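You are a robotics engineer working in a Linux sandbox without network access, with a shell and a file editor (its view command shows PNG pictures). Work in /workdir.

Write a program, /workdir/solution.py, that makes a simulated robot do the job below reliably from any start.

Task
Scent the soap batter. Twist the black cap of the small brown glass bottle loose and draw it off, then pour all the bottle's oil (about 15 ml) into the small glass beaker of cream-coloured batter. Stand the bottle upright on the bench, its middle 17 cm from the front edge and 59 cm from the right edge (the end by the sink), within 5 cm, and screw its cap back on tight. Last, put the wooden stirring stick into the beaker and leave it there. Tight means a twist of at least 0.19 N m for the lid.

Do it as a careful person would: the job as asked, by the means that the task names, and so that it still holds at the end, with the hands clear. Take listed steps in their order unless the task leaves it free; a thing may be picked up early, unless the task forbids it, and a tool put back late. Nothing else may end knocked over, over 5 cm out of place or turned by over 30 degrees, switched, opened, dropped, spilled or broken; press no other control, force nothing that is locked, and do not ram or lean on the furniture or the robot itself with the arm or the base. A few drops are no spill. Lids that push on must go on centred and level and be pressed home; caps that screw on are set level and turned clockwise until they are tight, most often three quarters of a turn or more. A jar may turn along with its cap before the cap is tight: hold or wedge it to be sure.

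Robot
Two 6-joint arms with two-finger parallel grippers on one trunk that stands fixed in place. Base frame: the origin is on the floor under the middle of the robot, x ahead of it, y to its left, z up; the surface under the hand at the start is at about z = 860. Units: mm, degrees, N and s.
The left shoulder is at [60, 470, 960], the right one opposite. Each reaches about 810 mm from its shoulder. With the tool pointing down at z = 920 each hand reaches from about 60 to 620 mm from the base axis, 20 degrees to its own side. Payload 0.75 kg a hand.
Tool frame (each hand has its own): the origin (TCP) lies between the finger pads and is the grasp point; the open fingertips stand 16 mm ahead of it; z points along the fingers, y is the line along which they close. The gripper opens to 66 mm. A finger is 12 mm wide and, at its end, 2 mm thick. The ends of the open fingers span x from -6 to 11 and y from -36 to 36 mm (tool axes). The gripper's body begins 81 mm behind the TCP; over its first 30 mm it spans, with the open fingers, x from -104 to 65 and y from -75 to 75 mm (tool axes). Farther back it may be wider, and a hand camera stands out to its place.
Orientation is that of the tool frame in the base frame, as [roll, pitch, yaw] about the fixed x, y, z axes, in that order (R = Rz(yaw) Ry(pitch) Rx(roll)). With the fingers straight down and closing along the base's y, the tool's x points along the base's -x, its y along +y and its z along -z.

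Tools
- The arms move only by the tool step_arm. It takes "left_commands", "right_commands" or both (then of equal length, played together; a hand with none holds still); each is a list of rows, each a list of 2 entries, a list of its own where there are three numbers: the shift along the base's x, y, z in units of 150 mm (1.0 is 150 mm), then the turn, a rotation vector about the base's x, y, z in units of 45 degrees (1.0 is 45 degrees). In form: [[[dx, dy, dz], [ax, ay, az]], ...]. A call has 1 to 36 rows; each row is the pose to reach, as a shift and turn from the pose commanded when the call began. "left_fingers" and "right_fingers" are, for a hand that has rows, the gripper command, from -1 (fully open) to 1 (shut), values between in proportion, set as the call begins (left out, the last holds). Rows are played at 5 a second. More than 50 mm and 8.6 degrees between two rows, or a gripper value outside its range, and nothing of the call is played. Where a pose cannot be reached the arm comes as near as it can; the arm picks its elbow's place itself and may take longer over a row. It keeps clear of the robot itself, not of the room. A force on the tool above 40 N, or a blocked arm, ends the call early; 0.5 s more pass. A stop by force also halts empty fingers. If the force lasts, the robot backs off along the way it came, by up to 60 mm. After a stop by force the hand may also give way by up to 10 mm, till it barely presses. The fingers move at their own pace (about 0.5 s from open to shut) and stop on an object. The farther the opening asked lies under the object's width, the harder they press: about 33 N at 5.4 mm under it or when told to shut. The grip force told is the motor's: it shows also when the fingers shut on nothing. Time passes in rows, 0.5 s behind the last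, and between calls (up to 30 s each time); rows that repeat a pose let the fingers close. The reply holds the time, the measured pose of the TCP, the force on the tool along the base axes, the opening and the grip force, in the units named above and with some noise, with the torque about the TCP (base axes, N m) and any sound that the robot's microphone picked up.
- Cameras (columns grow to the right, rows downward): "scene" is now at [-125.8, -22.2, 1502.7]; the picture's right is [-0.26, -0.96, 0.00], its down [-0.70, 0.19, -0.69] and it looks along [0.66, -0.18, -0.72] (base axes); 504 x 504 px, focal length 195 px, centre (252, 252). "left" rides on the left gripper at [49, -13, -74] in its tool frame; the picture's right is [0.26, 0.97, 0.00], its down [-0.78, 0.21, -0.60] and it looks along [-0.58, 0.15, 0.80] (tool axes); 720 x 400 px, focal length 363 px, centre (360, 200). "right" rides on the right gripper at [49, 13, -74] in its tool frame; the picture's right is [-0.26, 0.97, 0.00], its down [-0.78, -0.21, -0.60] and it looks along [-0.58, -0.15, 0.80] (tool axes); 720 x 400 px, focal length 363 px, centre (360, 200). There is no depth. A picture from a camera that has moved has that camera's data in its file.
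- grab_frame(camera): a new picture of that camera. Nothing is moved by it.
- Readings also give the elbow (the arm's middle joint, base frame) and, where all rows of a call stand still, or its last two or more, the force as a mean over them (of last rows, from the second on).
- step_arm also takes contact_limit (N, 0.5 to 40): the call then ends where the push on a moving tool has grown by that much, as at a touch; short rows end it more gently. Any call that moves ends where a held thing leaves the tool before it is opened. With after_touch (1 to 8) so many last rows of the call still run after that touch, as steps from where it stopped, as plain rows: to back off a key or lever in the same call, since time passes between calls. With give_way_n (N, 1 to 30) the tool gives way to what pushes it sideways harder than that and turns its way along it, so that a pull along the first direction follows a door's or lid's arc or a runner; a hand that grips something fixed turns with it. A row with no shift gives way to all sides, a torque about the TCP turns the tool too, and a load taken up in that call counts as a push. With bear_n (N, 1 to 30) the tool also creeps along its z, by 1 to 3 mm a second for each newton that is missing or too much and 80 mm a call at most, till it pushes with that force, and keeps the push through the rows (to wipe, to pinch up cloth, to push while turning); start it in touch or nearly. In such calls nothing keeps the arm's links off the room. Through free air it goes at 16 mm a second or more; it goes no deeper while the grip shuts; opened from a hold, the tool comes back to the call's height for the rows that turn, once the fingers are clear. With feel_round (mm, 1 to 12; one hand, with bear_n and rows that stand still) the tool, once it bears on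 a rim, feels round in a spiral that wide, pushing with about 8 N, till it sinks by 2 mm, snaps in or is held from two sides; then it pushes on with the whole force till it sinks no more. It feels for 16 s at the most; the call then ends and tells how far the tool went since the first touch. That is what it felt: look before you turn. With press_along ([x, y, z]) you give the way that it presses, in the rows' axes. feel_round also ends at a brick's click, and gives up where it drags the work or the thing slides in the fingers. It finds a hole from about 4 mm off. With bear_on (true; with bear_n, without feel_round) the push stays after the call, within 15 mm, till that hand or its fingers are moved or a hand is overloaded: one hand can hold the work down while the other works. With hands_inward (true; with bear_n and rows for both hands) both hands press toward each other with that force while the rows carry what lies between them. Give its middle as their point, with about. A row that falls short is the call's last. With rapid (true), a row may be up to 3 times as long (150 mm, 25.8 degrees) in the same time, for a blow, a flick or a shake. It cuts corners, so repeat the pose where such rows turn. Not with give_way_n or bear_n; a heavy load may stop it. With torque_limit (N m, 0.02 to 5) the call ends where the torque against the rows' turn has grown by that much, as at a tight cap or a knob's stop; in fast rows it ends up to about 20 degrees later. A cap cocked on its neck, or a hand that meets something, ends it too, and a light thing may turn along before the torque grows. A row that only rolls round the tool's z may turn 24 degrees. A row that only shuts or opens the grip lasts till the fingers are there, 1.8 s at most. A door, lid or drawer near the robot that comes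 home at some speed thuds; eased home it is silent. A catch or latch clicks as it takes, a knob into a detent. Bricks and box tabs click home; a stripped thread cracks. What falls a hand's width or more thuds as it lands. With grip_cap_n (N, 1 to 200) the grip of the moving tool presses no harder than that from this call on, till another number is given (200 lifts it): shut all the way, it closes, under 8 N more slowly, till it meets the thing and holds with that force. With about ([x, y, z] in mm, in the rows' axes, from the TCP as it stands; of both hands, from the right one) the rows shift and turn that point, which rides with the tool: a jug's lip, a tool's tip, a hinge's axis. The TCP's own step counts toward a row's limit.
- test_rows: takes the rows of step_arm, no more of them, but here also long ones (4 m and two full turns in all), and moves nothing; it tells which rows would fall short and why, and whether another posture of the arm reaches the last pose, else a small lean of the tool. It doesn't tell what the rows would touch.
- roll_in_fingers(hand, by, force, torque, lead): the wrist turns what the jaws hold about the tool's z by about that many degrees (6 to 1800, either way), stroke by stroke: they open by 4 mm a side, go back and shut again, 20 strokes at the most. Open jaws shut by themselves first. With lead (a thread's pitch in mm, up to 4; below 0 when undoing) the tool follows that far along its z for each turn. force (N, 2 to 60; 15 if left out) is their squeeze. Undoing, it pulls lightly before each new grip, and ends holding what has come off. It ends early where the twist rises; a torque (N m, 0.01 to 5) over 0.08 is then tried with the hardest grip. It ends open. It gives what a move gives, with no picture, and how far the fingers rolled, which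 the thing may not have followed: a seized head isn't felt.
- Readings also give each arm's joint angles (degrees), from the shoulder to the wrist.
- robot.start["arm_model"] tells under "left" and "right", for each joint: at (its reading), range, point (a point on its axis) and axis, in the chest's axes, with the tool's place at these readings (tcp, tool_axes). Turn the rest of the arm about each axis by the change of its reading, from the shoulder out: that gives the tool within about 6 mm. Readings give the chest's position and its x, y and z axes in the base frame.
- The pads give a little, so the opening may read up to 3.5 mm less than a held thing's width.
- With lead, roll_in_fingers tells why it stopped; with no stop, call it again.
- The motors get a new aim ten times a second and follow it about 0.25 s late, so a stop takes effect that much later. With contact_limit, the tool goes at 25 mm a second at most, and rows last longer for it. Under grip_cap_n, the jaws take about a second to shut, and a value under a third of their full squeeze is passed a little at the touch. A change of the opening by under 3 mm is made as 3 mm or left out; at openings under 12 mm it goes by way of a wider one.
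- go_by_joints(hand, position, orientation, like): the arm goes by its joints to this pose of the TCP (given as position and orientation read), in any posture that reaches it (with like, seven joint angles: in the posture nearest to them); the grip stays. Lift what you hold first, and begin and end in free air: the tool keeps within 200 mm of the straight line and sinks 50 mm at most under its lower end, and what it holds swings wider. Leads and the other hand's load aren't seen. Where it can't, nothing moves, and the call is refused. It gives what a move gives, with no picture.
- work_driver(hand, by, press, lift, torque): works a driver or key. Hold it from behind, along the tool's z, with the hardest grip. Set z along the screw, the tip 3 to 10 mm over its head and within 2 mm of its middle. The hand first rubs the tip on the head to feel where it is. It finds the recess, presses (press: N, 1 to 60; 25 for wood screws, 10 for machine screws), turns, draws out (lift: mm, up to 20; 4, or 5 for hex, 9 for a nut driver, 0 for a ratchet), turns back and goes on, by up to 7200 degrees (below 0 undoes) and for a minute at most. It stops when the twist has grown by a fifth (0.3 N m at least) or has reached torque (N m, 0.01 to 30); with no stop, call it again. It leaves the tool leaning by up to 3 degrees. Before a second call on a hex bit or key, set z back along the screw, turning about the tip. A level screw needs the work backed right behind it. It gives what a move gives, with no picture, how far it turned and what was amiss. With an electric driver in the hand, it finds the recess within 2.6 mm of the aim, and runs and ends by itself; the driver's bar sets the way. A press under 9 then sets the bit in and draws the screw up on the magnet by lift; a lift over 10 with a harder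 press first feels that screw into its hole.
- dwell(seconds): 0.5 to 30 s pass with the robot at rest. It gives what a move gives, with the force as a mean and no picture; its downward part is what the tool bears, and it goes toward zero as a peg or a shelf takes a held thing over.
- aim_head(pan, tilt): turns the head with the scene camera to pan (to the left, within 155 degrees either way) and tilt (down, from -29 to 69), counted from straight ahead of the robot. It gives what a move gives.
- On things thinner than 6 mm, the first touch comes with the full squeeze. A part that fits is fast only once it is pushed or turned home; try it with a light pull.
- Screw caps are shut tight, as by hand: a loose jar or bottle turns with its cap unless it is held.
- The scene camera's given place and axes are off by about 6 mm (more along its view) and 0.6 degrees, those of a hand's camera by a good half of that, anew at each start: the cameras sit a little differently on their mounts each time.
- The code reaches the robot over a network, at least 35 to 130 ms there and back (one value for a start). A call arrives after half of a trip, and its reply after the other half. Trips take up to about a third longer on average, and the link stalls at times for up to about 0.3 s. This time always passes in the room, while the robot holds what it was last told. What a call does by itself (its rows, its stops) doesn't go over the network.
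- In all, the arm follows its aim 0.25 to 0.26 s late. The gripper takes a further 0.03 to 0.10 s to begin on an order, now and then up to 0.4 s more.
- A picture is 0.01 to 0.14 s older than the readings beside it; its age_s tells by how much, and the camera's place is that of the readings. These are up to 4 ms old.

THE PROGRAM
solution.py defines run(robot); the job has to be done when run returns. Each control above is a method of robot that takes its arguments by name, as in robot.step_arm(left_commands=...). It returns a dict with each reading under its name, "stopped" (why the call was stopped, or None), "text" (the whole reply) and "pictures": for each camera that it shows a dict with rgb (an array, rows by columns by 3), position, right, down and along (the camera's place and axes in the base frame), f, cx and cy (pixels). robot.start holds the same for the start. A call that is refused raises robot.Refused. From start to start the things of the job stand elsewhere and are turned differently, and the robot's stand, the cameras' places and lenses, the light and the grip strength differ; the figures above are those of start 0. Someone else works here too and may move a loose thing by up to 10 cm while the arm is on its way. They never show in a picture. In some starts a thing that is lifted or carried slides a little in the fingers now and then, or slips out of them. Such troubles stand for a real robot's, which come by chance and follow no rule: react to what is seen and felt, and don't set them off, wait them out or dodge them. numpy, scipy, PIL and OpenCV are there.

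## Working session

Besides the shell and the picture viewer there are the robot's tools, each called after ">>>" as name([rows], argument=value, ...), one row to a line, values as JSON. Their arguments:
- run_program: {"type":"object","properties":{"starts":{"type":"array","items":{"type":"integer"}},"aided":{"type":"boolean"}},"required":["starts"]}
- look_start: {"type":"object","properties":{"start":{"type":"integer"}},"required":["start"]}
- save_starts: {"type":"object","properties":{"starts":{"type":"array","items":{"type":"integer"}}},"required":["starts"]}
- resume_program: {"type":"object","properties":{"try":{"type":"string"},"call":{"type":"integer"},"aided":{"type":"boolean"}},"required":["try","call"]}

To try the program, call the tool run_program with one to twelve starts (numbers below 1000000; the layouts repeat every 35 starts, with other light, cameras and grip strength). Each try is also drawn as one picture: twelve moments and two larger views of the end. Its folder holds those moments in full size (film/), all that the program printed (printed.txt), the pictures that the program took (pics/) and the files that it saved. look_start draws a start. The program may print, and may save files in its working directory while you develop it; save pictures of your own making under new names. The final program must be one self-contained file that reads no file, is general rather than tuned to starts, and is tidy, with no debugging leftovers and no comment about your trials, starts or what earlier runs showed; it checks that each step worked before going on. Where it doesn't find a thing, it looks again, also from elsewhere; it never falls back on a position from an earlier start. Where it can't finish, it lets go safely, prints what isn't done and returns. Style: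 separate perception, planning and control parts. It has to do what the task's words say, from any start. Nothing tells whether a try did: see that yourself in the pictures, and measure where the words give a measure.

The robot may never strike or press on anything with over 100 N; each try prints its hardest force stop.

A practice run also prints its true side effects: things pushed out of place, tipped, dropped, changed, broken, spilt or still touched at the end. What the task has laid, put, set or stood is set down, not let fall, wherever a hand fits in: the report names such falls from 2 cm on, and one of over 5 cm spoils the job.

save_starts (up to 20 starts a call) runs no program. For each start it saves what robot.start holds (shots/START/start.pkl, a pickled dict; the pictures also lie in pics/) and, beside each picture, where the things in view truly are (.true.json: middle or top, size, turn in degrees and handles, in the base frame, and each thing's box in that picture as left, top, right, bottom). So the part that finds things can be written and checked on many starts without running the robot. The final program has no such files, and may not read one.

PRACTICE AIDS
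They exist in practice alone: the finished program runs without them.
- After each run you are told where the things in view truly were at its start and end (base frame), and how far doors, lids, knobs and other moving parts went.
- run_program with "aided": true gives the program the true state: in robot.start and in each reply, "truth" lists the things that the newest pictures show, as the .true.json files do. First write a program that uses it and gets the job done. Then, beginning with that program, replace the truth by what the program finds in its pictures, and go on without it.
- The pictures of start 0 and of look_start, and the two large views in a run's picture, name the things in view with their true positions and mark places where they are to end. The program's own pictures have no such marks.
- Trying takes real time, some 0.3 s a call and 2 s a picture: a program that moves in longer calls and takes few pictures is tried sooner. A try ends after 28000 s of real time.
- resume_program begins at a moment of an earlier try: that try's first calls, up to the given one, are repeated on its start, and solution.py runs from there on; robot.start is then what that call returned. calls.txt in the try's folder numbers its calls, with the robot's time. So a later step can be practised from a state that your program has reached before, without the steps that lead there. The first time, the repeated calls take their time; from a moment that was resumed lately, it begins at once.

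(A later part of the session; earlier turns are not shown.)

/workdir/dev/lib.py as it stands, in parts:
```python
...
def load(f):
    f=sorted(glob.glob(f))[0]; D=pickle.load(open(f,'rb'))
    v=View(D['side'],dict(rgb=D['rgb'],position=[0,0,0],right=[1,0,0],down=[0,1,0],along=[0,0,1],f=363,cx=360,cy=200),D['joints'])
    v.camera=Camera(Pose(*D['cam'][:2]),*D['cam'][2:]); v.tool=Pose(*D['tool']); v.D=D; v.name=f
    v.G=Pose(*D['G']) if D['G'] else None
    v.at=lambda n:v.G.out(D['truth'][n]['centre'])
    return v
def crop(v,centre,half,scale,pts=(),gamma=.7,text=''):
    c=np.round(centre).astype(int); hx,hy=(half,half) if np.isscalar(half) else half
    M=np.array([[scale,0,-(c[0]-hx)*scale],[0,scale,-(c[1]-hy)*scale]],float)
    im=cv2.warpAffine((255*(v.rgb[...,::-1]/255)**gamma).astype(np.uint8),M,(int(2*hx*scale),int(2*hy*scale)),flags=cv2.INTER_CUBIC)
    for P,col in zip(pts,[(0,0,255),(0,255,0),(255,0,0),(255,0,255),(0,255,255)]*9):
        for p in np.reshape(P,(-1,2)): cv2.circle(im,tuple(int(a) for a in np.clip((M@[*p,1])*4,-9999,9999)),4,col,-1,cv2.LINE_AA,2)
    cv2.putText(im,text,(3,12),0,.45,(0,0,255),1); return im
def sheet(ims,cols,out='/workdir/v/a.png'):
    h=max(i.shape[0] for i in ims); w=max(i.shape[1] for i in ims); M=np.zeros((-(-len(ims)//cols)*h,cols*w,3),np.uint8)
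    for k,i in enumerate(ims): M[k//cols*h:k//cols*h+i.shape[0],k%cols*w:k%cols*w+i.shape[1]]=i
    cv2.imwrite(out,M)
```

```bash
cd /workdir; awk '/== stand_bottle/,/== put_stick/' runs/020_start14/log.txt | grep -v "v0[0-9][0-9]_\|_in_hand" | cut -c1-110 | head -90
```

```text
== stand_bottle 102
104 248.4 follow r [ 381.6  104.7 1012.1] 35 F [0.1, -1.0, -3.8] Tz 0.27 w 30.6
106 252.2 follow r [413.9 125.9 918.3] 35 F [-0.4, -1.1, -3.0] Tz -0.05 w 30.6
108 255.2 follow r [424.4 131.8 896.9] 35 F [0.4, 0.8, -1.2] Tz -0.14 w 30.4
109 256.6 follow r [422.7 132.  897. ] 35 F [2.8, 8.6, -1.6] Tz -0.26 w 30.4
110 257.9 follow r [423.6 133.  899.9] 35 F [-2.5, -7.7, -2.5] Tz 0.24 w 30.4
111 260.1 follow r [424.2 133.6 893.5] 36 F [0.6, -1.0, -0.9] Tz 0.23 w 30.4
112 261.1 lean r [425.  133.4 894.3] 35 F [3.9, 9.3, 2.6] Tz -0.32 w 30.4
113 262.6 grip r [423.5 133.8 892.5] 35 F [0.6, 5.2, 1.0] Tz -0.27 w 40.3
114 264.0 grip r [423.9 133.6 892.4] 35 F [1.3, 5.0, 1.7] Tz -0.22 w 66.0
      find_bottle [432.8 138.6 860. ]
116 266.3 follow r [425.8 131.4 893.3] 35 F [-1.6, -5.9, -2.1] Tz 0.21 w 66.0
117 267.7 follow r [425.5 132.4 894.8] 34 F [1.0, 2.0, -0.5] Tz -0.15 w 66.0
118 269.1 grip r [425.1 132.5 894.7] 34 F [-1.6, -2.1, -0.5] Tz -0.13 w 30.1
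119 270.1 lean r [424.7 132.2 894.4] 34 F [-1.8, -1.3, 4.0] Tz -0.21 w 30.1
== set_cap_on 120
121 274.5 follow l [ 432.9  136.1 1059.1] 85 F [7.0, -7.3, 3.1] Tz 0.02 w 22.4
122 276.3 follow l [ 434.4  138.5 1016.1] 85 F [0.2, -0.2, -2.2] Tz -0.02 w 22.4
      find_bottle [433.8 137.6 860. ]
124 280.1 follow l [434.1 135.8 966.4] 85 F [-3.9, 3.4, -4.7] Tz 0.0 w 22.4
125 281.6 follow l [436.5 136.6 967.9] 85 F [-2.2, 3.3, -2.8] Tz 0.0 w 22.4
126 283.0 follow l [436.2 135.2 966. ] 85 F [15.4, -13.4, 5.4] Tz 0.02 w 22.4
127 284.4 follow l [435.3 135.9 968.9] 85 F [4.5, -3.9, 1.2] Tz -0.01 w 22.4
128 285.8 follow l [434.3 136.9 965.5] 85 F [-4.3, 3.1, -3.6] Tz 0.04 w 22.4
129 287.6 follow l [435.8 135.4 958. ] 85 F [-2.4, 1.7, -3.7] Tz -0.02 w 22.4
130 289.4 follow l [436.  135.3 953. ] 85 F [2.9, -2.5, 0.2] Tz -0.02 w 22.4
131 291.2 grip l [435.5 135.9 952.2] 85 F [5.2, -3.7, 1.2] Tz 0.02 w 40.5
== screw_cap_tight 131
test every row is in reach
      find_bottle [434.8 137.6 860. ]
134 293.8 follow l [435.4 135.7 949.3] 85 F [-1.4, 0.5, -1.7] Tz 0.03 w 40.5
135 295.2 follow l [435.5 136.1 947.7] 85 F [6.1, -6.6, 1.1] Tz -0.02 w 40.5
136 296.6 follow l [434.9 136.4 947.3] 85 F [-0.2, 1.0, -2.8] Tz 0.01 w 40.5
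137 297.6 lean l [434.1 137.  947.3] 85 F [-10.4, 10.2, -2.7] Tz 0.0 w 40.5
138 298.9 grip l [434.6 137.4 947.4] 85 F [-4.3, 4.5, 1.2] Tz 0.0 w 22.2
139 300.5 roll l [434.4 137.2 947.1] 70 F [8.1, -5.4, 8.7] Tz 0.11 w 22.2
140 302.1 roll l [434.3 137.3 947. ] 56 F [8.4, -6.2, 7.8] Tz 0.11 w 22.2
141 303.7 roll l [434.2 137.5 946.8] 40 F [0.1, 0.1, 4.6] Tz 0.04 w 22.2
142 305.2 roll l [434.5 137.9 946.7] 25 F [0.7, -0.7, 5.2] Tz 0.06 w 22.2
143 307.5 grip l [434.3 137.7 946.8] 25 F [-2.9, 2.9, -1.2] Tz 0.05 w 36.3
144 311.0 roll l [433.6 137.4 945.7] 85 F [-2.5, 1.0, 1.4] Tz -0.08 w 36.3
145 312.4 grip l [434.6 138.3 945.7] 85 F [-9.9, 11.2, 0.1] Tz -0.03 w 22.4
146 314.0 roll l [434.5 138.2 945.5] 70 F [-8.5, 7.5, -1.2] Tz 0.11 w 22.4
147 315.6 roll l [434.5 138.2 945.3] 55 F [0.8, -1.6, 4.0] Tz 0.08 w 22.4
148 317.2 roll l [434.5 138.3 945. ] 40 F [-3.8, 1.1, 1.0] Tz 0.07 w 22.4
149 318.7 roll l [434.6 138.5 944.9] 25 F [-7.4, 7.0, 0.4] Tz 0.02 w 22.4
150 320.9 grip l [434.5 138.3 945. ] 25 F [-2.7, 1.8, -1.4] Tz 0.07 w 36.3
151 324.5 roll l [433.9 137.2 943.7] 84 F [0.1, 0.2, 1.0] Tz -0.08 w 36.3
152 325.9 grip l [434.3 137.7 943.8] 85 F [-7.7, 8.3, 0.5] Tz -0.06 w 22.4
153 327.5 roll l [434.1 137.5 943.8] 70 F [-9.8, 9.2, 0.0] Tz 0.11 w 22.4
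154 329.0 roll l [433.9 137.6 943.7] 55 F [-9.9, 9.4, 0.7] Tz 0.07 w 22.4
155 330.6 roll l [434.  137.7 943.5] 40 F [-2.2, 2.3, 2.0] Tz 0.06 w 22.4
156 332.2 roll l [434.2 137.9 943.2] 25 F [-5.2, 4.2, -0.7] Tz 0.04 w 22.4
157 334.2 grip l [434.  137.7 943.3] 25 F [-2.6, 1.1, -0.1] Tz 0.04 w 36.3
158 337.8 roll l [435.2 137.4 942.6] 85 F [-2.6, 2.3, -1.8] Tz -0.06 w 36.3
159 339.1 grip l [435.6 137.6 942.6] 85 F [4.0, -2.0, 2.7] Tz -0.11 w 22.0
160 340.7 roll l [435.2 137.7 942.4] 70 F [-5.2, 4.9, 0.1] Tz 0.06 w 22.0
161 342.3 roll l [434.9 137.9 942.3] 55 F [3.3, -3.7, 3.8] Tz 0.03 w 22.0
162 343.9 roll l [434.9 138.3 942.1] 40 F [3.9, -2.6, 3.2] Tz 0.04 w 22.0
163 345.5 roll l [434.9 138.5 941.9] 25 F [-1.7, 1.8, 0.9] Tz 0.07 w 22.0
164 346.9 grip l [434.6 138.1 942. ] 25 F [-1.2, 1.7, 1.3] Tz 0.01 w 36.1
165 350.4 roll l [434.8 137.2 941.4] 85 F [-2.3, 2.0, -0.2] Tz -0.05 w 36.1
166 351.8 grip l [435.1 137.5 941.5] 85 F [-1.4, 2.0, 0.3] Tz -0.01 w 22.2
167 353.4 roll l [434.7 137.6 941.3] 71 F [-4.4, 4.3, -0.4] Tz 0.24 w 22.2
168 354.8 roll l [434.6 137.6 941.2] 66 F [2.1, -2.7, 2.9] Tz 0.25 w 22.2
169 356.2 roll l [434.6 137.6 941.3] 61 F [0.9, -1.1, 1.3] Tz 0.34 w 22.2
170 357.6 roll l [434.4 137.8 941.4] 57 F [-13.7, 11.5, -0.2] Tz 0.41 w 22.2
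171 359.8 grip l [434.2 137.6 941.6] 57 F [-6.2, 3.7, -3.0] Tz 0.04 w 66.0
173 362.9 follow l [ 433.6  137.6 1010.6] 57 F [-11.8, 10.9, -8.2] Tz 0.0 w 66.0
174 364.3 follow l [ 433.7  137.5 1011.5] 57 F [8.7, -7.1, 3.6] Tz -0.02 w 66.0
175 367.7 follow l [ 290.1  350.6 1131.2] 60 F [3.0, -2.7, 0.7] Tz 0.05 w 66.0
176 369.3 follow r [426.  133.7 894.4] 34 F [-2.4, -3.9, 0.6] Tz -0.21 w 30.1
177 370.3 lean r [426.3 133.7 894.8] 34 F [-1.0, -3.8, 2.0] Tz -0.02 w 30.1
178 371.7 grip r [426.1 133.8 894.5] 34 F [-1.8, -5.8, 1.6] Tz 0.02 w 66.0
179 374.4 follow r [ 389.5  106.  1004.2] 34 F [-1.9, -4.3, -2.8] Tz -0.1 w 66.0
== put_stick 180
```

>>> run_program(starts=[1,2,4,5,7,8,9,10], aided=true)

```text
start 1: the simulator could not run this start; take another

start 2: the program ran to its end; ended at 508 s after 213 calls; force stops 0; side effects: none; picture: runs/021_start2/film.png
truly, at the start (base frame, mm): oil dropper bottle middle [330.0, 140.0, 900.0], turned -60.0 degrees; batter beaker middle [530.0, -3.0, 907.0], turned -15.0 degrees; soap bench top [675.0, 550.0, 860.0], turned -90.0 degrees; stirring stick middle [720.0, -280.0, 959.0], turned -90.0 degrees; lid middle [330.0, 140.0, 934.0], turned -60.0 degrees; kitchen scale tare button middle [524.0, 95.0, 879.0], slid to -0.0 (shut 0.0, open 2.0); soap mould middle [525.0, -150.0, 878.0], turned -90.0 degrees; rubber stamp middle [520.0, -280.0, 899.0], turned -90.0 degrees; kitchen scale middle [610.0, 150.0, 869.0], turned -90.0 degrees
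truly, at the end (base frame, mm): oil dropper bottle middle [379.0, 83.0, 900.0], turned -61.0 degrees; batter beaker middle [530.0, -3.0, 907.0], turned -15.0 degrees; soap bench top [675.0, 550.0, 860.0], turned -90.0 degrees; stirring stick middle [537.0, -23.0, 952.0], turned -82.0 degrees; rubber stamp middle [520.0, -280.0, 899.0], turned -90.0 degrees; lid middle [379.0, 83.0, 935.0], turned 12.0 degrees; fresh calendula soap bar middle [520.0, 375.0, 872.0], turned -96.0 degrees; press lever middle [648.0, 430.0, 1174.0], turned to -0.0 degrees (shut 0.0, open 90.0); batch card middle [530.0, -420.0, 860.0], turned -87.0 degrees; soap mould middle [525.0, -150.0, 878.0], turned -90.0 degrees; fresh lavender soap bar middle [525.0, 500.0, 872.0], turned -86.0 degrees; press ram middle [660.0, 470.0, 1034.0], slid to -0.0 (shut 0.0, open 38.0); fresh juniper soap bar middle [625.0, 310.0, 872.0], turned -5.0 degrees; soap mould middle [630.0, -190.0, 878.0], turned -90.0 degrees
truly, parts that move: kitchen scale tare button slides from 0 (shut) to 2 (open) mm: -0 at the start, -0 to -0 on the way, -0 at the end; pink pigment pump slides from 0 (shut) to 13 (open) mm: -0 at the start, -0 to -0 on the way, -0 at the end; press lever turns from 0 (shut) to 90 (open) degrees: -0 at the start, -0 to -0 on the way, -0 at the end; press ram slides from 0 (shut) to 38 (open) mm: -0 at the start, -0 to -0 on the way, -0 at the end; stirrer plate stir dial turns from 0 (shut) to 180 (open) degrees: 0 at the start, 0 to 0 on the way, 0 at the end; left hot plate heat dial turns from 210 (shut) to 0 (open) degrees: 210 at the start, 210 to 210 on the way, 210 at the end; right hot plate heat dial turns from 210 (shut) to 0 (open) degrees: 210 at the start, 210 to 210 on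 the way, 210 at the end
tight 270 0.41 60.0
done, cpu 116

start 4: the program ran to its end; ended at 518 s after 223 calls; force stops 0; side effects: none; picture: runs/021_start4/film.png
truly, at the start (base frame, mm): oil dropper bottle middle [330.0, 140.0, 900.0], turned -60.0 degrees; batter beaker middle [433.0, -15.0, 907.0], turned 67.0 degrees; soap bench top [675.0, 550.0, 860.0], turned -90.0 degrees; stirring stick middle [720.0, -280.0, 959.0], turned -90.0 degrees; lid middle [330.0, 140.0, 934.0], turned -60.0 degrees; batch card middle [530.0, -420.0, 860.0], turned -87.0 degrees; kitchen scale tare button middle [524.0, 95.0, 879.0], slid to -0.0 (shut 0.0, open 2.0); rubber stamp middle [520.0, -280.0, 899.0], turned -90.0 degrees
truly, at the end (base frame, mm): oil dropper bottle middle [381.0, 81.0, 900.0], turned -80.0 degrees; batter beaker middle [433.0, -15.0, 907.0], turned 67.0 degrees; soap bench top [675.0, 550.0, 860.0], turned -90.0 degrees; stirring stick middle [437.0, -34.0, 952.0], turned -75.0 degrees; rubber stamp middle [520.0, -280.0, 899.0], turned -90.0 degrees; lid middle [381.0, 81.0, 935.0], turned 12.0 degrees; fresh calendula soap bar middle [520.0, 375.0, 872.0], turned -96.0 degrees; soap mould middle [525.0, -150.0, 878.0], turned -90.0 degrees; press lever middle [648.0, 430.0, 1174.0], turned to -0.0 degrees (shut 0.0, open 90.0); batch card middle [530.0, -420.0, 860.0], turned -87.0 degrees; fresh lavender soap bar middle [525.0, 500.0, 872.0], turned -86.0 degrees; press ram middle [660.0, 470.0, 1034.0], slid to -0.0 (shut 0.0, open 38.0); fresh juniper soap bar middle [625.0, 310.0, 872.0], turned -5.0 degrees; soap mould middle [630.0, -190.0, 878.0], turned -90.0 degrees
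truly, parts that move: kitchen scale tare button slides from 0 (shut) to 2 (open) mm: -0 at the start, -0 to -0 on the way, -0 at the end; press lever turns from 0 (shut) to 90 (open) degrees: -0 at the start, -0 to -0 on the way, -0 at the end; pink pigment pump slides from 0 (shut) to 13 (open) mm: -0 at the start, -0 to -0 on the way, -0 at the end; press ram slides from 0 (shut) to 38 (open) mm: -0 at the start, -0 to -0 on the way, -0 at the end; left hot plate heat dial turns from 210 (shut) to 0 (open) degrees: 210 at the start, 210 to 210 on the way, 210 at the end; right hot plate heat dial turns from 210 (shut) to 0 (open) degrees: 210 at the start, 210 to 210 on the way, 210 at the end
tight 270 0.39 60.0
done, cpu 108

start 5: the program ran to its end; ended at 513 s after 222 calls; force stops 0; side effects: none; picture: runs/021_start5/film.png
truly, at the start (base frame, mm): oil dropper bottle middle [330.0, 140.0, 900.0], turned -60.0 degrees; batter beaker middle [504.0, -39.0, 907.0], turned 158.0 degrees; soap bench top [675.0, 550.0, 860.0], turned -90.0 degrees; stirring stick middle [720.0, -280.0, 959.0], turned -90.0 degrees; lid middle [330.0, 140.0, 934.0], turned -60.0 degrees; soap mould middle [525.0, -150.0, 878.0], turned -90.0 degrees; kitchen scale tare button middle [524.0, 95.0, 879.0], slid to -0.0 (shut 0.0, open 2.0); rubber stamp middle [520.0, -280.0, 899.0], turned -90.0 degrees
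truly, at the end (base frame, mm): oil dropper bottle middle [385.0, 83.0, 900.0], turned -60.0 degrees; batter beaker middle [504.0, -39.0, 907.0], turned 158.0 degrees; soap bench top [675.0, 550.0, 860.0], turned -90.0 degrees; stirring stick middle [504.0, -59.0, 952.0], turned -72.0 degrees; rubber stamp middle [520.0, -280.0, 899.0], turned -90.0 degrees; lid middle [385.0, 83.0, 935.0], turned 36.0 degrees; fresh calendula soap bar middle [520.0, 375.0, 872.0], turned -96.0 degrees; press lever middle [648.0, 430.0, 1174.0], turned to -0.0 degrees (shut 0.0, open 90.0); soap mould middle [525.0, -150.0, 878.0], turned -90.0 degrees; batch card middle [530.0, -420.0, 860.0], turned -87.0 degrees; fresh lavender soap bar middle [525.0, 500.0, 872.0], turned -86.0 degrees; press ram middle [660.0, 470.0, 1034.0], slid to -0.0 (shut 0.0, open 38.0); fresh juniper soap bar middle [625.0, 310.0, 872.0], turned -5.0 degrees; soap mould middle [630.0, -190.0, 878.0], turned -90.0 degrees
truly, parts that move: kitchen scale tare button slides from 0 (shut) to 2 (open) mm: -0 at the start, -0 to -0 on the way, -0 at the end; pink pigment pump slides from 0 (shut) to 13 (open) mm: -0 at the start, -0 to -0 on the way, -0 at the end; press lever turns from 0 (shut) to 90 (open) degrees: -0 at the start, -0 to -0 on the way, -0 at the end; press ram slides from 0 (shut) to 38 (open) mm: -0 at the start, -0 to -0 on the way, -0 at the end; stirrer plate stir dial turns from 0 (shut) to 180 (open) degrees: 0 at the start, 0 to 0 on the way, 0 at the end; left hot plate heat dial turns from 210 (shut) to 0 (open) degrees: 210 at the start, 210 to 210 on the way, 210 at the end; right hot plate heat dial turns from 210 (shut) to 0 (open) degrees: 210 at the start, 210 to 210 on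 the way, 210 at the end
tight 270 0.39 60.0
done, cpu 109

start 7: the program did not end by itself; ended at 257 s after 108 calls; force stops 0; side effects: scent is still touched; scent/cap is still touched; picture: runs/021_start7/film.png
truly, at the start (base frame, mm): oil dropper bottle middle [330.0, 140.0, 900.0], turned -60.0 degrees; batter beaker middle [570.0, -33.0, 907.0], turned -12.0 degrees; soap bench top [675.0, 550.0, 860.0], turned -90.0 degrees; stirring stick middle [720.0, -280.0, 959.0], turned -90.0 degrees; lid middle [330.0, 140.0, 934.0], turned -60.0 degrees; soap mould middle [525.0, -150.0, 878.0], turned -90.0 degrees; kitchen scale tare button middle [524.0, 95.0, 879.0], slid to -0.0 (shut 0.0, open 2.0); rubber stamp middle [520.0, -280.0, 899.0], turned -90.0 degrees
truly, at the end (base frame, mm): oil dropper bottle middle [370.0, 75.0, 926.0], turned -60.0 degrees; batter beaker middle [570.0, -33.0, 907.0], turned -12.0 degrees; soap bench top [675.0, 550.0, 860.0], turned -90.0 degrees; stirring stick middle [720.0, -280.0, 959.0], turned -90.0 degrees; lid middle [292.0, 353.0, 1116.0], turned -82.0 degrees; kitchen scale tare button middle [524.0, 95.0, 879.0], slid to -0.0 (shut 0.0, open 2.0); kitchen scale middle [610.0, 150.0, 869.0], turned -90.0 degrees; soap mould middle [525.0, -150.0, 878.0], turned -90.0 degrees; fresh calendula soap bar middle [520.0, 375.0, 872.0], turned -96.0 degrees; fresh juniper soap bar middle [625.0, 310.0, 872.0], turned -5.0 degrees; press lever middle [648.0, 430.0, 1174.0], turned to -0.0 degrees (shut 0.0, open 90.0); soap mould middle [630.0, -190.0, 878.0], turned -90.0 degrees; fresh lavender soap bar middle [525.0, 500.0, 872.0], turned -86.0 degrees; measuring jug middle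 [720.0, -50.0, 932.0], turned 110.0 degrees; rubber stamp middle [520.0, -280.0, 899.0], turned -90.0 degrees; press ram middle [660.0, 470.0, 1034.0], slid to -0.0 (shut 0.0, open 38.0)
truly, parts that move: kitchen scale tare button slides from 0 (shut) to 2 (open) mm: -0 at the start, -0 to -0 on the way, -0 at the end; pink pigment pump slides from 0 (shut) to 13 (open) mm: -0 at the start, -0 to -0 on the way, -0 at the end; press lever turns from 0 (shut) to 90 (open) degrees: -0 at the start, -0 to -0 on the way, -0 at the end; press ram slides from 0 (shut) to 38 (open) mm: -0 at the start, -0 to -0 on the way, -0 at the end; stirrer plate stir dial turns from 0 (shut) to 180 (open) degrees: 0 at the start, 0 to 0 on the way, 0 at the end

start 8: the program ran to its end; ended at 494 s after 209 calls; force stops 0; side effects: none; picture: runs/021_start8/film.png
truly, at the start (base frame, mm): oil dropper bottle middle [330.0, 140.0, 900.0], turned -60.0 degrees; batter beaker middle [396.0, -17.0, 907.0], turned -30.0 degrees; soap bench top [675.0, 550.0, 860.0], turned -90.0 degrees; stirring stick middle [720.0, -280.0, 959.0], turned -90.0 degrees; lid middle [330.0, 140.0, 934.0], turned -60.0 degrees; kitchen scale tare button middle [524.0, 95.0, 879.0], slid to -0.0 (shut 0.0, open 2.0); soap mould middle [525.0, -150.0, 878.0], turned -90.0 degrees; rubber stamp middle [520.0, -280.0, 899.0], turned -90.0 degrees
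truly, at the end (base frame, mm): oil dropper bottle middle [370.0, 105.0, 900.0], turned -73.0 degrees; batter beaker middle [396.0, -17.0, 907.0], turned -30.0 degrees; soap bench top [675.0, 550.0, 860.0], turned -90.0 degrees; stirring stick middle [399.0, -39.0, 952.0], turned -75.0 degrees; lid middle [370.0, 105.0, 935.0], turned 21.0 degrees; rubber stamp middle [520.0, -280.0, 899.0], turned -90.0 degrees; fresh calendula soap bar middle [520.0, 375.0, 872.0], turned -96.0 degrees; press lever middle [648.0, 430.0, 1174.0], turned to -0.0 degrees (shut 0.0, open 90.0); batch card middle [530.0, -420.0, 860.0], turned -87.0 degrees; soap mould middle [525.0, -150.0, 878.0], turned -90.0 degrees; fresh lavender soap bar middle [525.0, 500.0, 872.0], turned -86.0 degrees; press ram middle [660.0, 470.0, 1034.0], slid to -0.0 (shut 0.0, open 38.0); fresh juniper soap bar middle [625.0, 310.0, 872.0], turned -5.0 degrees; soap mould middle [630.0, -190.0, 878.0], turned -90.0 degrees
truly, parts that move: kitchen scale tare button slides from 0 (shut) to 2 (open) mm: -0 at the start, -0 to -0 on the way, -0 at the end; pink pigment pump slides from 0 (shut) to 13 (open) mm: -0 at the start, -0 to -0 on the way, -0 at the end; press lever turns from 0 (shut) to 90 (open) degrees: -0 at the start, -0 to -0 on the way, -0 at the end; press ram slides from 0 (shut) to 38 (open) mm: -0 at the start, -0 to -0 on the way, -0 at the end; left hot plate heat dial turns from 210 (shut) to 0 (open) degrees: 210 at the start, 210 to 210 on the way, 210 at the end; right hot plate heat dial turns from 210 (shut) to 0 (open) degrees: 210 at the start, 210 to 210 on the way, 210 at the end
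tight 270 0.38 60.0
done, cpu 112

start 9: the program ran to its end; ended at 507 s after 214 calls; force stops 0; side effects: none; picture: runs/021_start9/film.png
truly, at the start (base frame, mm): oil dropper bottle middle [330.0, 140.0, 900.0], turned -60.0 degrees; batter beaker middle [454.0, -7.0, 907.0], turned 85.0 degrees; soap bench top [675.0, 550.0, 860.0], turned -90.0 degrees; stirring stick middle [720.0, -280.0, 959.0], turned -90.0 degrees; lid middle [330.0, 140.0, 934.0], turned -60.0 degrees; batch card middle [530.0, -420.0, 860.0], turned -87.0 degrees; kitchen scale tare button middle [524.0, 95.0, 879.0], slid to -0.0 (shut 0.0, open 2.0); rubber stamp middle [520.0, -280.0, 899.0], turned -90.0 degrees
truly, at the end (base frame, mm): oil dropper bottle middle [380.0, 84.0, 900.0], turned -53.0 degrees; batter beaker middle [454.0, -7.0, 907.0], turned 85.0 degrees; soap bench top [675.0, 550.0, 860.0], turned -90.0 degrees; stirring stick middle [453.0, -28.0, 951.0], turned -72.0 degrees; rubber stamp middle [520.0, -280.0, 899.0], turned -90.0 degrees; lid middle [380.0, 84.0, 935.0], turned 35.0 degrees; fresh calendula soap bar middle [520.0, 375.0, 872.0], turned -96.0 degrees; press lever middle [648.0, 430.0, 1174.0], turned to -0.0 degrees (shut 0.0, open 90.0); batch card middle [530.0, -420.0, 860.0], turned -87.0 degrees; soap mould middle [525.0, -150.0, 878.0], turned -90.0 degrees; fresh lavender soap bar middle [525.0, 500.0, 872.0], turned -86.0 degrees; press ram middle [660.0, 470.0, 1034.0], slid to -0.0 (shut 0.0, open 38.0); fresh juniper soap bar middle [625.0, 310.0, 872.0], turned -5.0 degrees; soap mould middle [630.0, -190.0, 878.0], turned -90.0 degrees
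truly, parts that move: kitchen scale tare button slides from 0 (shut) to 2 (open) mm: -0 at the start, -0 to -0 on the way, -0 at the end; pink pigment pump slides from 0 (shut) to 13 (open) mm: -0 at the start, -0 to -0 on the way, -0 at the end; press lever turns from 0 (shut) to 90 (open) degrees: -0 at the start, -0 to -0 on the way, -0 at the end; press ram slides from 0 (shut) to 38 (open) mm: -0 at the start, -0 to -0 on the way, -0 at the end; left hot plate heat dial turns from 210 (shut) to 0 (open) degrees: 210 at the start, 210 to 210 on the way, 210 at the end; right hot plate heat dial turns from 210 (shut) to 0 (open) degrees: 210 at the start, 210 to 210 on the way, 210 at the end
tight 270 0.41 60.0
done, cpu 109

start 10: the simulator could not run this start; take another
```

```bash
cd /workdir; ls runs/021_start1 runs/021_start10 | head -30; tail -3 runs/021_start7/log.txt | cut -c1-200; cat runs/021_start7/printed.txt; tail -3 runs/021_start1/log.txt runs/021_start10/log.txt | cut -c1-200; free -m; dmesg 2>/dev/null | tail -5; cat /sys/fs/cgroup/memory.events 2>/dev/null; cat /sys/fs/cgroup/memory.peak; df -h /workdir | tail -1; du -sh runs
```

```text
runs/021_start1:
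log.txt
pics
printed.txt
solution.py
v001_l_look_round.pkl
v002_r_look_round.pkl
v003_l_look_round.pkl
v004_l_look_round.pkl
v005_l_look_round.pkl
v006_l_look_round.pkl
v007_l_look_round.pkl
v008_r_look_round.pkl
v009_r_look_round.pkl
v010_r_look_round.pkl
v011_r_look_round.pkl
v012_r_look_round.pkl
v013_r_look_round.pkl
v014_r_look_round.pkl
v015_r_take_bottle.pkl
v016_r_take_bottle.pkl
v017_r_take_bottle.pkl
v018_r_take_bottle.pkl
v019_l_uncap.pkl
v020_l_uncap.pkl
v021_l_uncap.pkl
v022_r_pour.pkl
v023_r_pour.pkl
v024_r_pour.pkl
v025_l_pour.pkl
    v031_r_stand_bottle ties 318 oil[ 336.6   51.8 1018. ]y-60.0t0 lid[ 288.7  351.8 1116. ]y-82.0t0
      bottle_in_hand Pose([-21.9  -0.5  26.9],[ 45.9  -0.1 -34.4])
107 256.5 follow r [359.6  69.1 919.2] 30 F [1.7, 6.7, -1.9] Tz 0.0 w 30.9
               total        used        free      shared  buff/cache   available
Mem:            3984         357        3346          13         501        3626
Swap:              0           0           0
/dev/vda        252G  2.9G   79G   4% /
1.4G	runstail: option used in invalid context -- 3
cat: /sys/fs/cgroup/memory.peak: No such file or directory
```

```bash
cd /workdir; for d in runs/02[01]_start*; do echo $d $(grep -c . $d/log.txt) $(cat $d/printed.txt | head -3); grep "bottle_in_hand\|cap_in_hand\|stick_in_hand" $d/log.txt | sed 's/.*\(cap\|bottle\|stick\)_in_hand Pose(\(\[[^]]*\]\).*/\1\2/' | sed 's/bottle//;s/  */ /g' | tr '\n' ' '; echo; done
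```

```text
runs/020_start14 252 tight 270 0.41 60.0 done, cpu 41
cap[ 1.4 -1.3 6.3] [-21.8 1.4 27.8] [-21.5 0.6 28. ] [-21.5 0.5 27.3] [-22.1 0.6 27.8] [-21.4 1. 27.7] [-21.4 1. 27.9] [-21.9 0.3 27.6] cap[ 1.5 -1.7 5.9] stick[-162.6 0.2 4.1] stick[-163.1 1.2 4.6] stick[-165.4 0.7 3.6] 
runs/020_start3 272 tight 270 0.39 60.0 done, cpu 42
cap[0.8 0. 7.5] [-20.1 0.1 28. ] [-20.2 0.6 27.3] [-20.8 0.5 27.8] [-20.4 0.3 28.3] [-19.8 -0.1 28.5] [-19. -0.2 28.1] [-20.3 0.3 27.4] cap[ 1. -0.2 12.8] stick[-156.7 -0.1 33.4] stick[-156.6 -1. 33.2] stick[-157.6 -0.9 33.5] 
runs/020_start6 285 tight 270 0.37 60.0 done, cpu 42
cap[ 1. -0.4 6.4] [-22.4 0.2 28.2] [-23.1 -0.3 29.1] [-22.5 -0.5 28.7] [-21.6 -0. 28.9] [-22.3 -1.2 29.4] [-21.8 0.3 29.7] [-22.3 -0.4 30.3] cap[1.8 0.4 5.2] stick[-156.7 -1.5 47. ] stick[-157.2 -2.2 47.4] stick[-158.4 -0.5 47.9] 
runs/021_start1 212 tight 280 0.38 60.0
cap[ 0.3 -1.4 6.1] [-22.3 0.5 30. ] [-21.3 0.8 28.7] [-22.3 0.8 28.3] [-21.7 0.7 28.8] [-22.1 0.6 28.5] [-22.7 0.8 28.5] [-22.1 0.6 29.1] cap[ 1.5 -1.1 6.3] 
runs/021_start10 217 tight 275 0.37 60.0
cap[0.4 0.4 6.1] [-21.7 1.1 28.1] [-22.4 1.1 28. ] [-22.2 1. 27.5] [-21.1 1.1 28.1] [-22.5 0.4 27.7] [-22.4 0.1 27.4] [-23.3 -0. 28.7] cap[ 1.8 -0.9 4.6] 
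runs/021_start2 251 tight 270 0.41 60.0 done, cpu 116
cap[1.9 0.5 7.6] [-22. -0.4 28.4] [-20.8 -0.1 26.7] [-21.1 0. 26.7] [-22.2 -1. 27.2] [-22. -0.9 27.4] [-21.5 -0.4 27. ] [-20.6 -0.9 27.1] cap[2.2 0.4 7.6] stick[-154.1 0.1 47.7] stick[-153.9 0.4 48.3] stick[-154.1 -0.4 48.1] 
runs/021_start4 261 tight 270 0.39 60.0 done, cpu 108
cap[ 0.6 -0.2 6. ] [-23.2 -0.4 28.3] [-23.3 -0.3 27.3] [-22.8 0.4 27.1] [-22.5 -0.6 27.6] [-22.8 0.3 28.3] [-23. -0.1 28.5] [-23. -0.3 28.3] cap[-1.5 0.4 6.5] stick[-150.7 0.1 61.3] stick[-150.8 0.4 60.9] stick[-151.2 0.1 61.4] 
runs/021_start5 260 tight 270 0.39 60.0 done, cpu 109
cap[0.6 0.4 6.2] [-21.1 -0.1 27.7] [-20.4 0.3 26.8] [-20.2 0.7 27.6] [-20.5 1.1 27.4] [-20.7 0.8 28.6] [-20.4 0.5 27.2] [-21. 1.4 27.3] cap[0.5 0.6 6.4] stick[-158.9 1. 33.7] stick[-159.1 1.9 34.5] stick[-156.6 1.7 33.7] 
runs/021_start7 132
cap[ 0.7 -1.4 5.9] [-21. -0.1 28.1] [-21.7 -0.4 28. ] [-21.7 0.8 27.6] [-22.6 -0.7 27.1] [-21.8 -1.3 27. ] [-21.9 -0.5 26.9] 
runs/021_start8 247 tight 270 0.38 60.0 done, cpu 112
cap[ 2.1 -0.5 4.5] [-22.7 -1.1 28.5] [-23. -0.9 28.5] [-23.1 -0.5 28. ] [-22.7 -1. 28.3] [-22.8 -1.5 28.3] [-22.6 -0.7 28.3] [-22.2 -1. 27.9] cap[2.3 0.4 4.3] stick[-156.4 -1.1 47.7] stick[-156.6 -1.7 47.6] stick[-154.8 -0.9 48.3] 
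runs/021_start9 252 tight 270 0.41 60.0 done, cpu 109
cap[0.6 0. 6.4] [-21.6 -0.1 28.3] [-22.2 -0.9 28.9] [-21.2 0.3 28.7] [-21.7 -0.3 28.9] [-21.7 -1. 28.6] [-21.6 -1.5 28.7] [-21.5 -0.7 28.5] cap[ 0.6 -2. 6.4] stick[-160.6 -0.7 33.3] stick[-161. -1.1 33.4] stick[-163.7 -1.2 34.6] 
```

```bash
cd /workdir; awk '/== uncap/,/== put_stick/' runs/020_start3/log.txt | grep -v " roll l\| grip l\|bottle_in_hand\|find_" | cut -c1-140 | sed 's/F \[.*Tz/Tz/'| head -120
```

```text
== uncap 43
44 100.6 follow l [ 328.6  143.3 1052.5] 60 Tz -0.02 w 66.1
test every row is in reach
46 104.5 follow l [329.6 143.2 989.1] 20 Tz -0.04 w 66.1
    v019_l_uncap ties 44 oil[330.9 144.1 900. ]y-60.0t1 lid[329.9 144.1 935. ]y-60.0t1
48 107.4 follow l [329.  143.3 943.3] 20 Tz 0.01 w 66.1
    v020_l_uncap ties 33 oil[330.9 144.1 900. ]y-60.0t1 lid[329.9 144.1 935. ]y-60.0t1
51 111.0 follow l [328.  144.2 943.5] 20 Tz 0.03 w 39.9
52 112.4 follow l [329.6 143.5 945.7] 20 Tz 0.03 w 39.9
53 113.9 follow l [327.7 143.9 944.4] 20 Tz 0.02 w 39.9
54 115.3 follow l [330.  142.6 946.5] 20 Tz 0.02 w 39.9
55 116.3 lean l [329.7 143.1 946.7] 20 Tz 0.06 w 39.9
78 173.8 follow l [330.6 143.1 959.8] 80 Tz 0.07 w 22.8
79 175.9 follow l [330.4 143.8 975.1] 80 Tz -0.02 w 22.8
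80 177.9 follow l [ 329.8  143.9 1024.9] 80 Tz 0.03 w 22.8
    v021_l_uncap ties 178 oil[330.9 144.1 900. ]y-60.0t0 lid[ 329.9  145.1 1009. ]y-61.0t1
      cap_in_hand Pose([0.8 0.  7.5],[  0.    0.  -57.3])
82 180.0 follow l [ 329.7  144.  1025.8] 80 Tz -0.03 w 22.8
83 183.3 follow l [ 289.5  349.6 1131.6] 60 Tz 0.0 w 22.4
== pour 83
    v022_r_pour ties 122 oil[330.9 144.1 900. ]y-60.0t0 lid[ 290.2  348.7 1115. ]y-78.0t1
85 185.8 follow r [321.4 139.2 903.1] 30 Tz 0.28 w 30.8
    v023_r_pour ties 114 oil[329.9 144.1 910. ]y-60.0t0 lid[ 290.2  349.7 1115. ]y-78.0t1
87 189.4 follow r [ 282.7  117.7 1016.3] 29 Tz -0.35 w 30.8
    v024_r_pour ties 325 oil[ 291.1  121.7 1023. ]y-60.0t1 lid[ 290.2  349.7 1115. ]y-78.0t1
89 194.3 follow r [ 379.1  -34.  1024.2] 13 Tz 0.15 w 30.8
90 202.2 follow l [ 372.   192.1 1094.9] -133 Tz -0.38 w 22.4
91 205.0 follow l [ 399.6  186.9 1093.4] -76 Tz 0.36 w 22.4
    v025_l_pour ties 156 oil[ 389.4  -32.5 1032. ]y-77.0t0 lid[ 403.7  172.7 1087. ]y170.0t61
    v026_r_pour ties 78 oil[ 389.4  -32.5 1032. ]y-77.0t0 lid[ 403.7  172.7 1087. ]y170.0t61
94 209.0 follow r [ 379.3  -34.4 1022.2] 13 Tz 0.34 w 30.8
95 214.9 follow r [453.9  27.5 999.4] -75 Tz -0.38 w 30.8
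97 222.9 follow r [ 469.3  -15.4 1035.4] -168 Tz -0.42 w 30.8
98 224.0 follow r [ 469.2  -16.  1035. ] -168 Tz 0.46 w 30.8
101 235.9 follow r [ 379.1  -36.1 1023.3] 12 Tz 0.3 w 30.4
    v029_l_pour ties 210 oil[ 389.4  -33.5 1031. ]y-70.0t0 lid[ 403.7  172.7 1089. ]y170.0t61
103 238.5 follow l [ 400.1  187.8 1095.4] -76 Tz 0.26 w 22.4
104 246.3 follow l [ 299.2  307.4 1111.2] 93 Tz 0.13 w 22.4
105 249.2 follow l [ 289.4  350.6 1129.7] 60 Tz 0.0 w 22.4
== stand_bottle 105
    v030_r_stand_bottle ties 142 oil[ 389.4  -33.5 1031. ]y-70.0t0 lid[ 288.2  350.7 1113. ]y-74.0t1
107 253.2 follow r [ 331.    57.8 1012.3] 30 Tz 0.19 w 30.4
    v031_r_stand_bottle ties 303 oil[ 340.6   63.1 1020. ]y-53.0t0 lid[ 289.2  350.7 1114. ]y-74.0t1
109 256.9 follow r [365.5  76.3 918.6] 30 Tz 0.05 w 30.4
    v032_r_stand_bottle ties 86 oil[374.4  81.4 926. ]y-53.0t0 lid[ 289.2  350.7 1114. ]y-74.0t1
111 259.9 follow r [374.6  81.8 895.7] 30 Tz 0.26 w 30.1
112 261.4 follow r [375.7  82.4 899.9] 29 Tz -0.19 w 30.1
113 262.8 follow r [375.   82.  896.5] 29 Tz 0.06 w 30.1
114 264.9 follow r [374.8  83.  892.5] 30 Tz 0.13 w 30.1
115 266.0 lean r [374.8  83.  892.5] 30 Tz 0.16 w 30.1
116 267.3 grip r [374.5  82.7 892.2] 29 Tz 0.17 w 40.2
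117 268.7 grip r [374.6  82.7 892.2] 29 Tz 0.27 w 66.1
    v033_r_stand_bottle ties 51 oil[383.4  88.5 900. ]y-49.0t0 lid[ 289.2  350.7 1115. ]y-74.0t1
119 271.2 follow r [374.4  85.5 898.2] 29 Tz -0.11 w 66.1
120 272.7 follow r [374.5  83.9 894.7] 30 Tz -0.22 w 66.1
121 274.1 grip r [374.7  83.9 894.9] 30 Tz -0.26 w 30.1
122 275.3 lean r [374.8  84.  894.7] 30 Tz -0.4 w 30.1
    v034_r_stand_bottle ties 58 oil[383.4  88.5 900. ]y-48.0t0 lid[ 289.2  350.7 1115. ]y-74.0t1
== set_cap_on 123
124 280.1 follow l [ 384.    87.7 1057.1] 80 Tz 0.02 w 22.0
125 281.9 follow l [ 383.9   87.2 1016.2] 80 Tz 0.0 w 22.0
    v035_l_set_cap_on ties 196 oil[383.4  88.5 900. ]y-48.0t0 lid[383.4  88.5 994. ]y-52.0t4
      cap_in_hand Pose([ 1.  -0.2 12.8],[  0.    0.  -57.3])
127 286.0 follow l [385.2  88.5 973.4] 80 Tz -0.02 w 22.0
128 287.4 follow l [383.5  87.1 973.6] 80 Tz 0.04 w 22.0
129 288.8 follow l [383.6  87.7 974.8] 80 Tz 0.01 w 22.0
130 290.9 follow l [384.6  86.2 970.8] 80 Tz -0.01 w 22.0
131 292.3 follow l [384.7  88.2 973.8] 80 Tz -0.01 w 22.0
132 293.9 follow l [385.6  86.8 974.4] 80 Tz 0.0 w 22.0
133 295.4 follow l [385.1  87.3 974.9] 80 Tz 0.01 w 22.0
134 297.4 follow l [385.5  87.3 970.5] 80 Tz 0.02 w 22.0
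135 298.9 follow l [384.8  89.  976.2] 80 Tz -0.04 w 22.0
136 300.3 follow l [384.5  89.2 973.6] 80 Tz 0.0 w 22.0
137 301.8 follow l [384.   89.4 974. ] 80 Tz 0.01 w 22.0
138 303.2 follow l [384.5  89.  974.6] 80 Tz 0.07 w 22.0
139 305.2 follow l [385.2  88.2 970.5] 80 Tz -0.04 w 22.0
140 306.7 follow l [384.   90.1 976.8] 80 Tz -0.03 w 22.0
141 308.2 follow l [383.9  89.3 975.7] 80 Tz 0.03 w 22.0
142 309.7 follow l [383.2  89.6 974.6] 80 Tz -0.02 w 22.0
143 311.8 follow l [384.3  89.1 970.4] 80 Tz -0.01 w 22.0
144 313.2 follow l [382.1  88.8 975.1] 80 Tz -0.04 w 22.0
145 315.3 follow l [382.8  88.1 970.5] 80 Tz 0.01 w 22.0
146 316.8 follow l [381.8  87.6 972.4] 80 Tz -0.03 w 22.0
147 318.2 follow l [381.7  87.5 975.8] 80 Tz 0.01 w 22.0
148 319.7 follow l [382.8  87.7 976. ] 80 Tz -0.02 w 22.0
149 321.1 follow l [380.9  88.8 976.4] 80 Tz -0.01 w 22.0
150 322.6 follow l [381.4  88.  975.1] 80 Tz 0.02 w 22.0
151 324.8 follow l [382.9  87.  963.7] 80 Tz 0.0 w 22.0
152 326.7 follow l [383.4  86.6 960.1] 80 Tz 0.05 w 22.0
== screw_cap_tight 153
test every row is in reach
    v036_l_screw_cap_tight ties 80 oil[383.4  87.5 900. ]y-48.0t0 lid[383.4  87.5 937. ]y-52.0t0
156 331.1 follow l [384.4  85.4 948. ] 80 Tz 0.01 w 40.2
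157 332.5 follow l [384.4  85.6 947.2] 80 Tz -0.01 w 40.2
158 334.0 follow l [383.9  86.7 948. ] 80 Tz -0.05 w 40.2
159 335.0 lean l [383.6  86.6 947.6] 80 Tz 0.02 w 40.2
    v037_l_screw_cap_tight ties 0 oil[383.4  87.5 900. ]y-48.0t0 lid[383.4  87.5 935. ]y44.0t0
193 397.4 follow l [ 383.6   88.9 1010.6] 51 Tz 0.0 w 66.1
194 398.8 follow l [ 383.6   88.8 1010.7] 51 Tz -0.02 w 66.1
195 402.4 follow l [ 290.8  350.9 1131.2] 60 Tz -0.1 w 66.1
196 404.2 follow r [374.4  83.8 895.5] 30 Tz -0.23 w 30.1
197 405.2 lean r [374.5  83.7 895.6] 30 Tz -0.12 w 30.1
198 407.1 grip r [374.3  83.6 895.1] 30 Tz -0.03 w 66.1
199 409.9 follow r [ 335.7   61.8 1006.6] 30 Tz -0.27 w 66.1
    v038_r_screw_cap_tight ties 292 oil[383.4  88.5 900. ]y-48.0t0 lid[383.4  88.5 935. ]y44.0t0
== put_stick 200
```

```bash
cd /workdir; cat > dev/u1.py <<'E'
from lib import *
d=sys.argv[1]; ks=eval(sys.argv[2]); sc=float(sys.argv[3]); cols=int(sys.argv[4])
ims=[]
for k in ks:
    v=load(f'/workdir/runs/{d}/v{k:03d}_*'); ims.append(crop(v,(360,200),(360,200),sc,text=os.path.basename(v.name)[:-4]))
sheet(ims,cols)
E
cd dev; python3 u1.py 021_start2 "range(1,16)" 0.62 3
```

```text
(no output)
```

View /workdir/v/a.png

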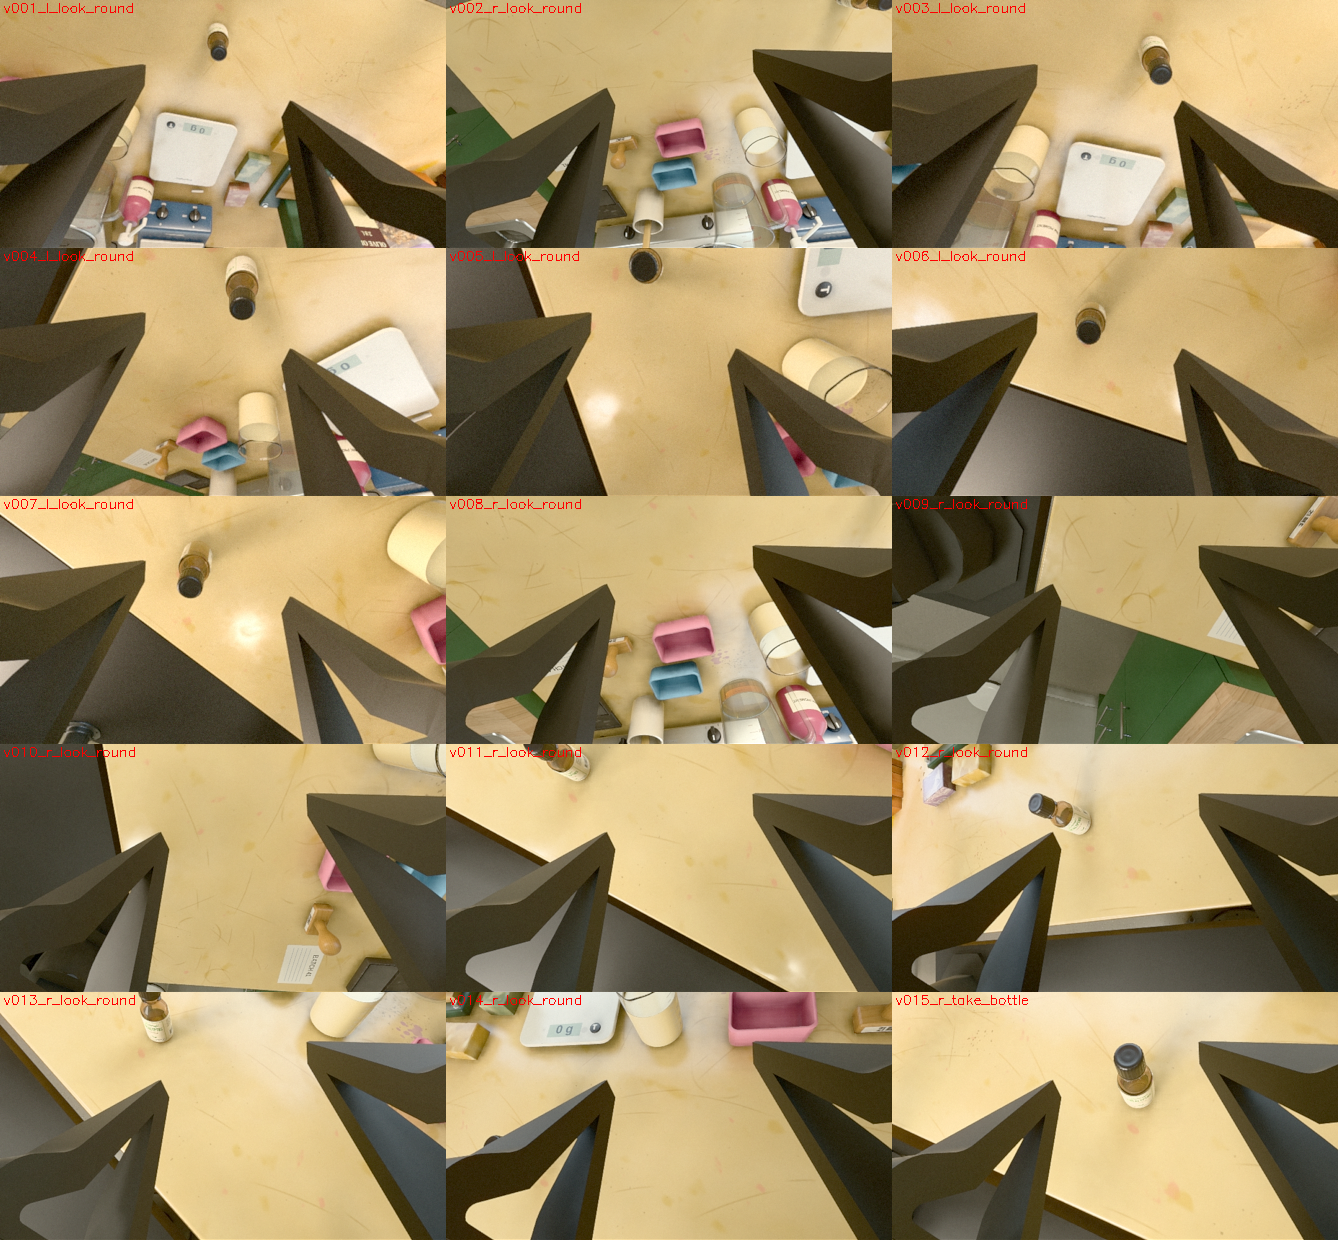

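```bash
cd /workdir/dev; python3 u1.py 021_start2 "[16,17,18,19,20,21,24,25,26,27,28,29,33,34,35]" 0.62 3
```

```text
(no output)
```

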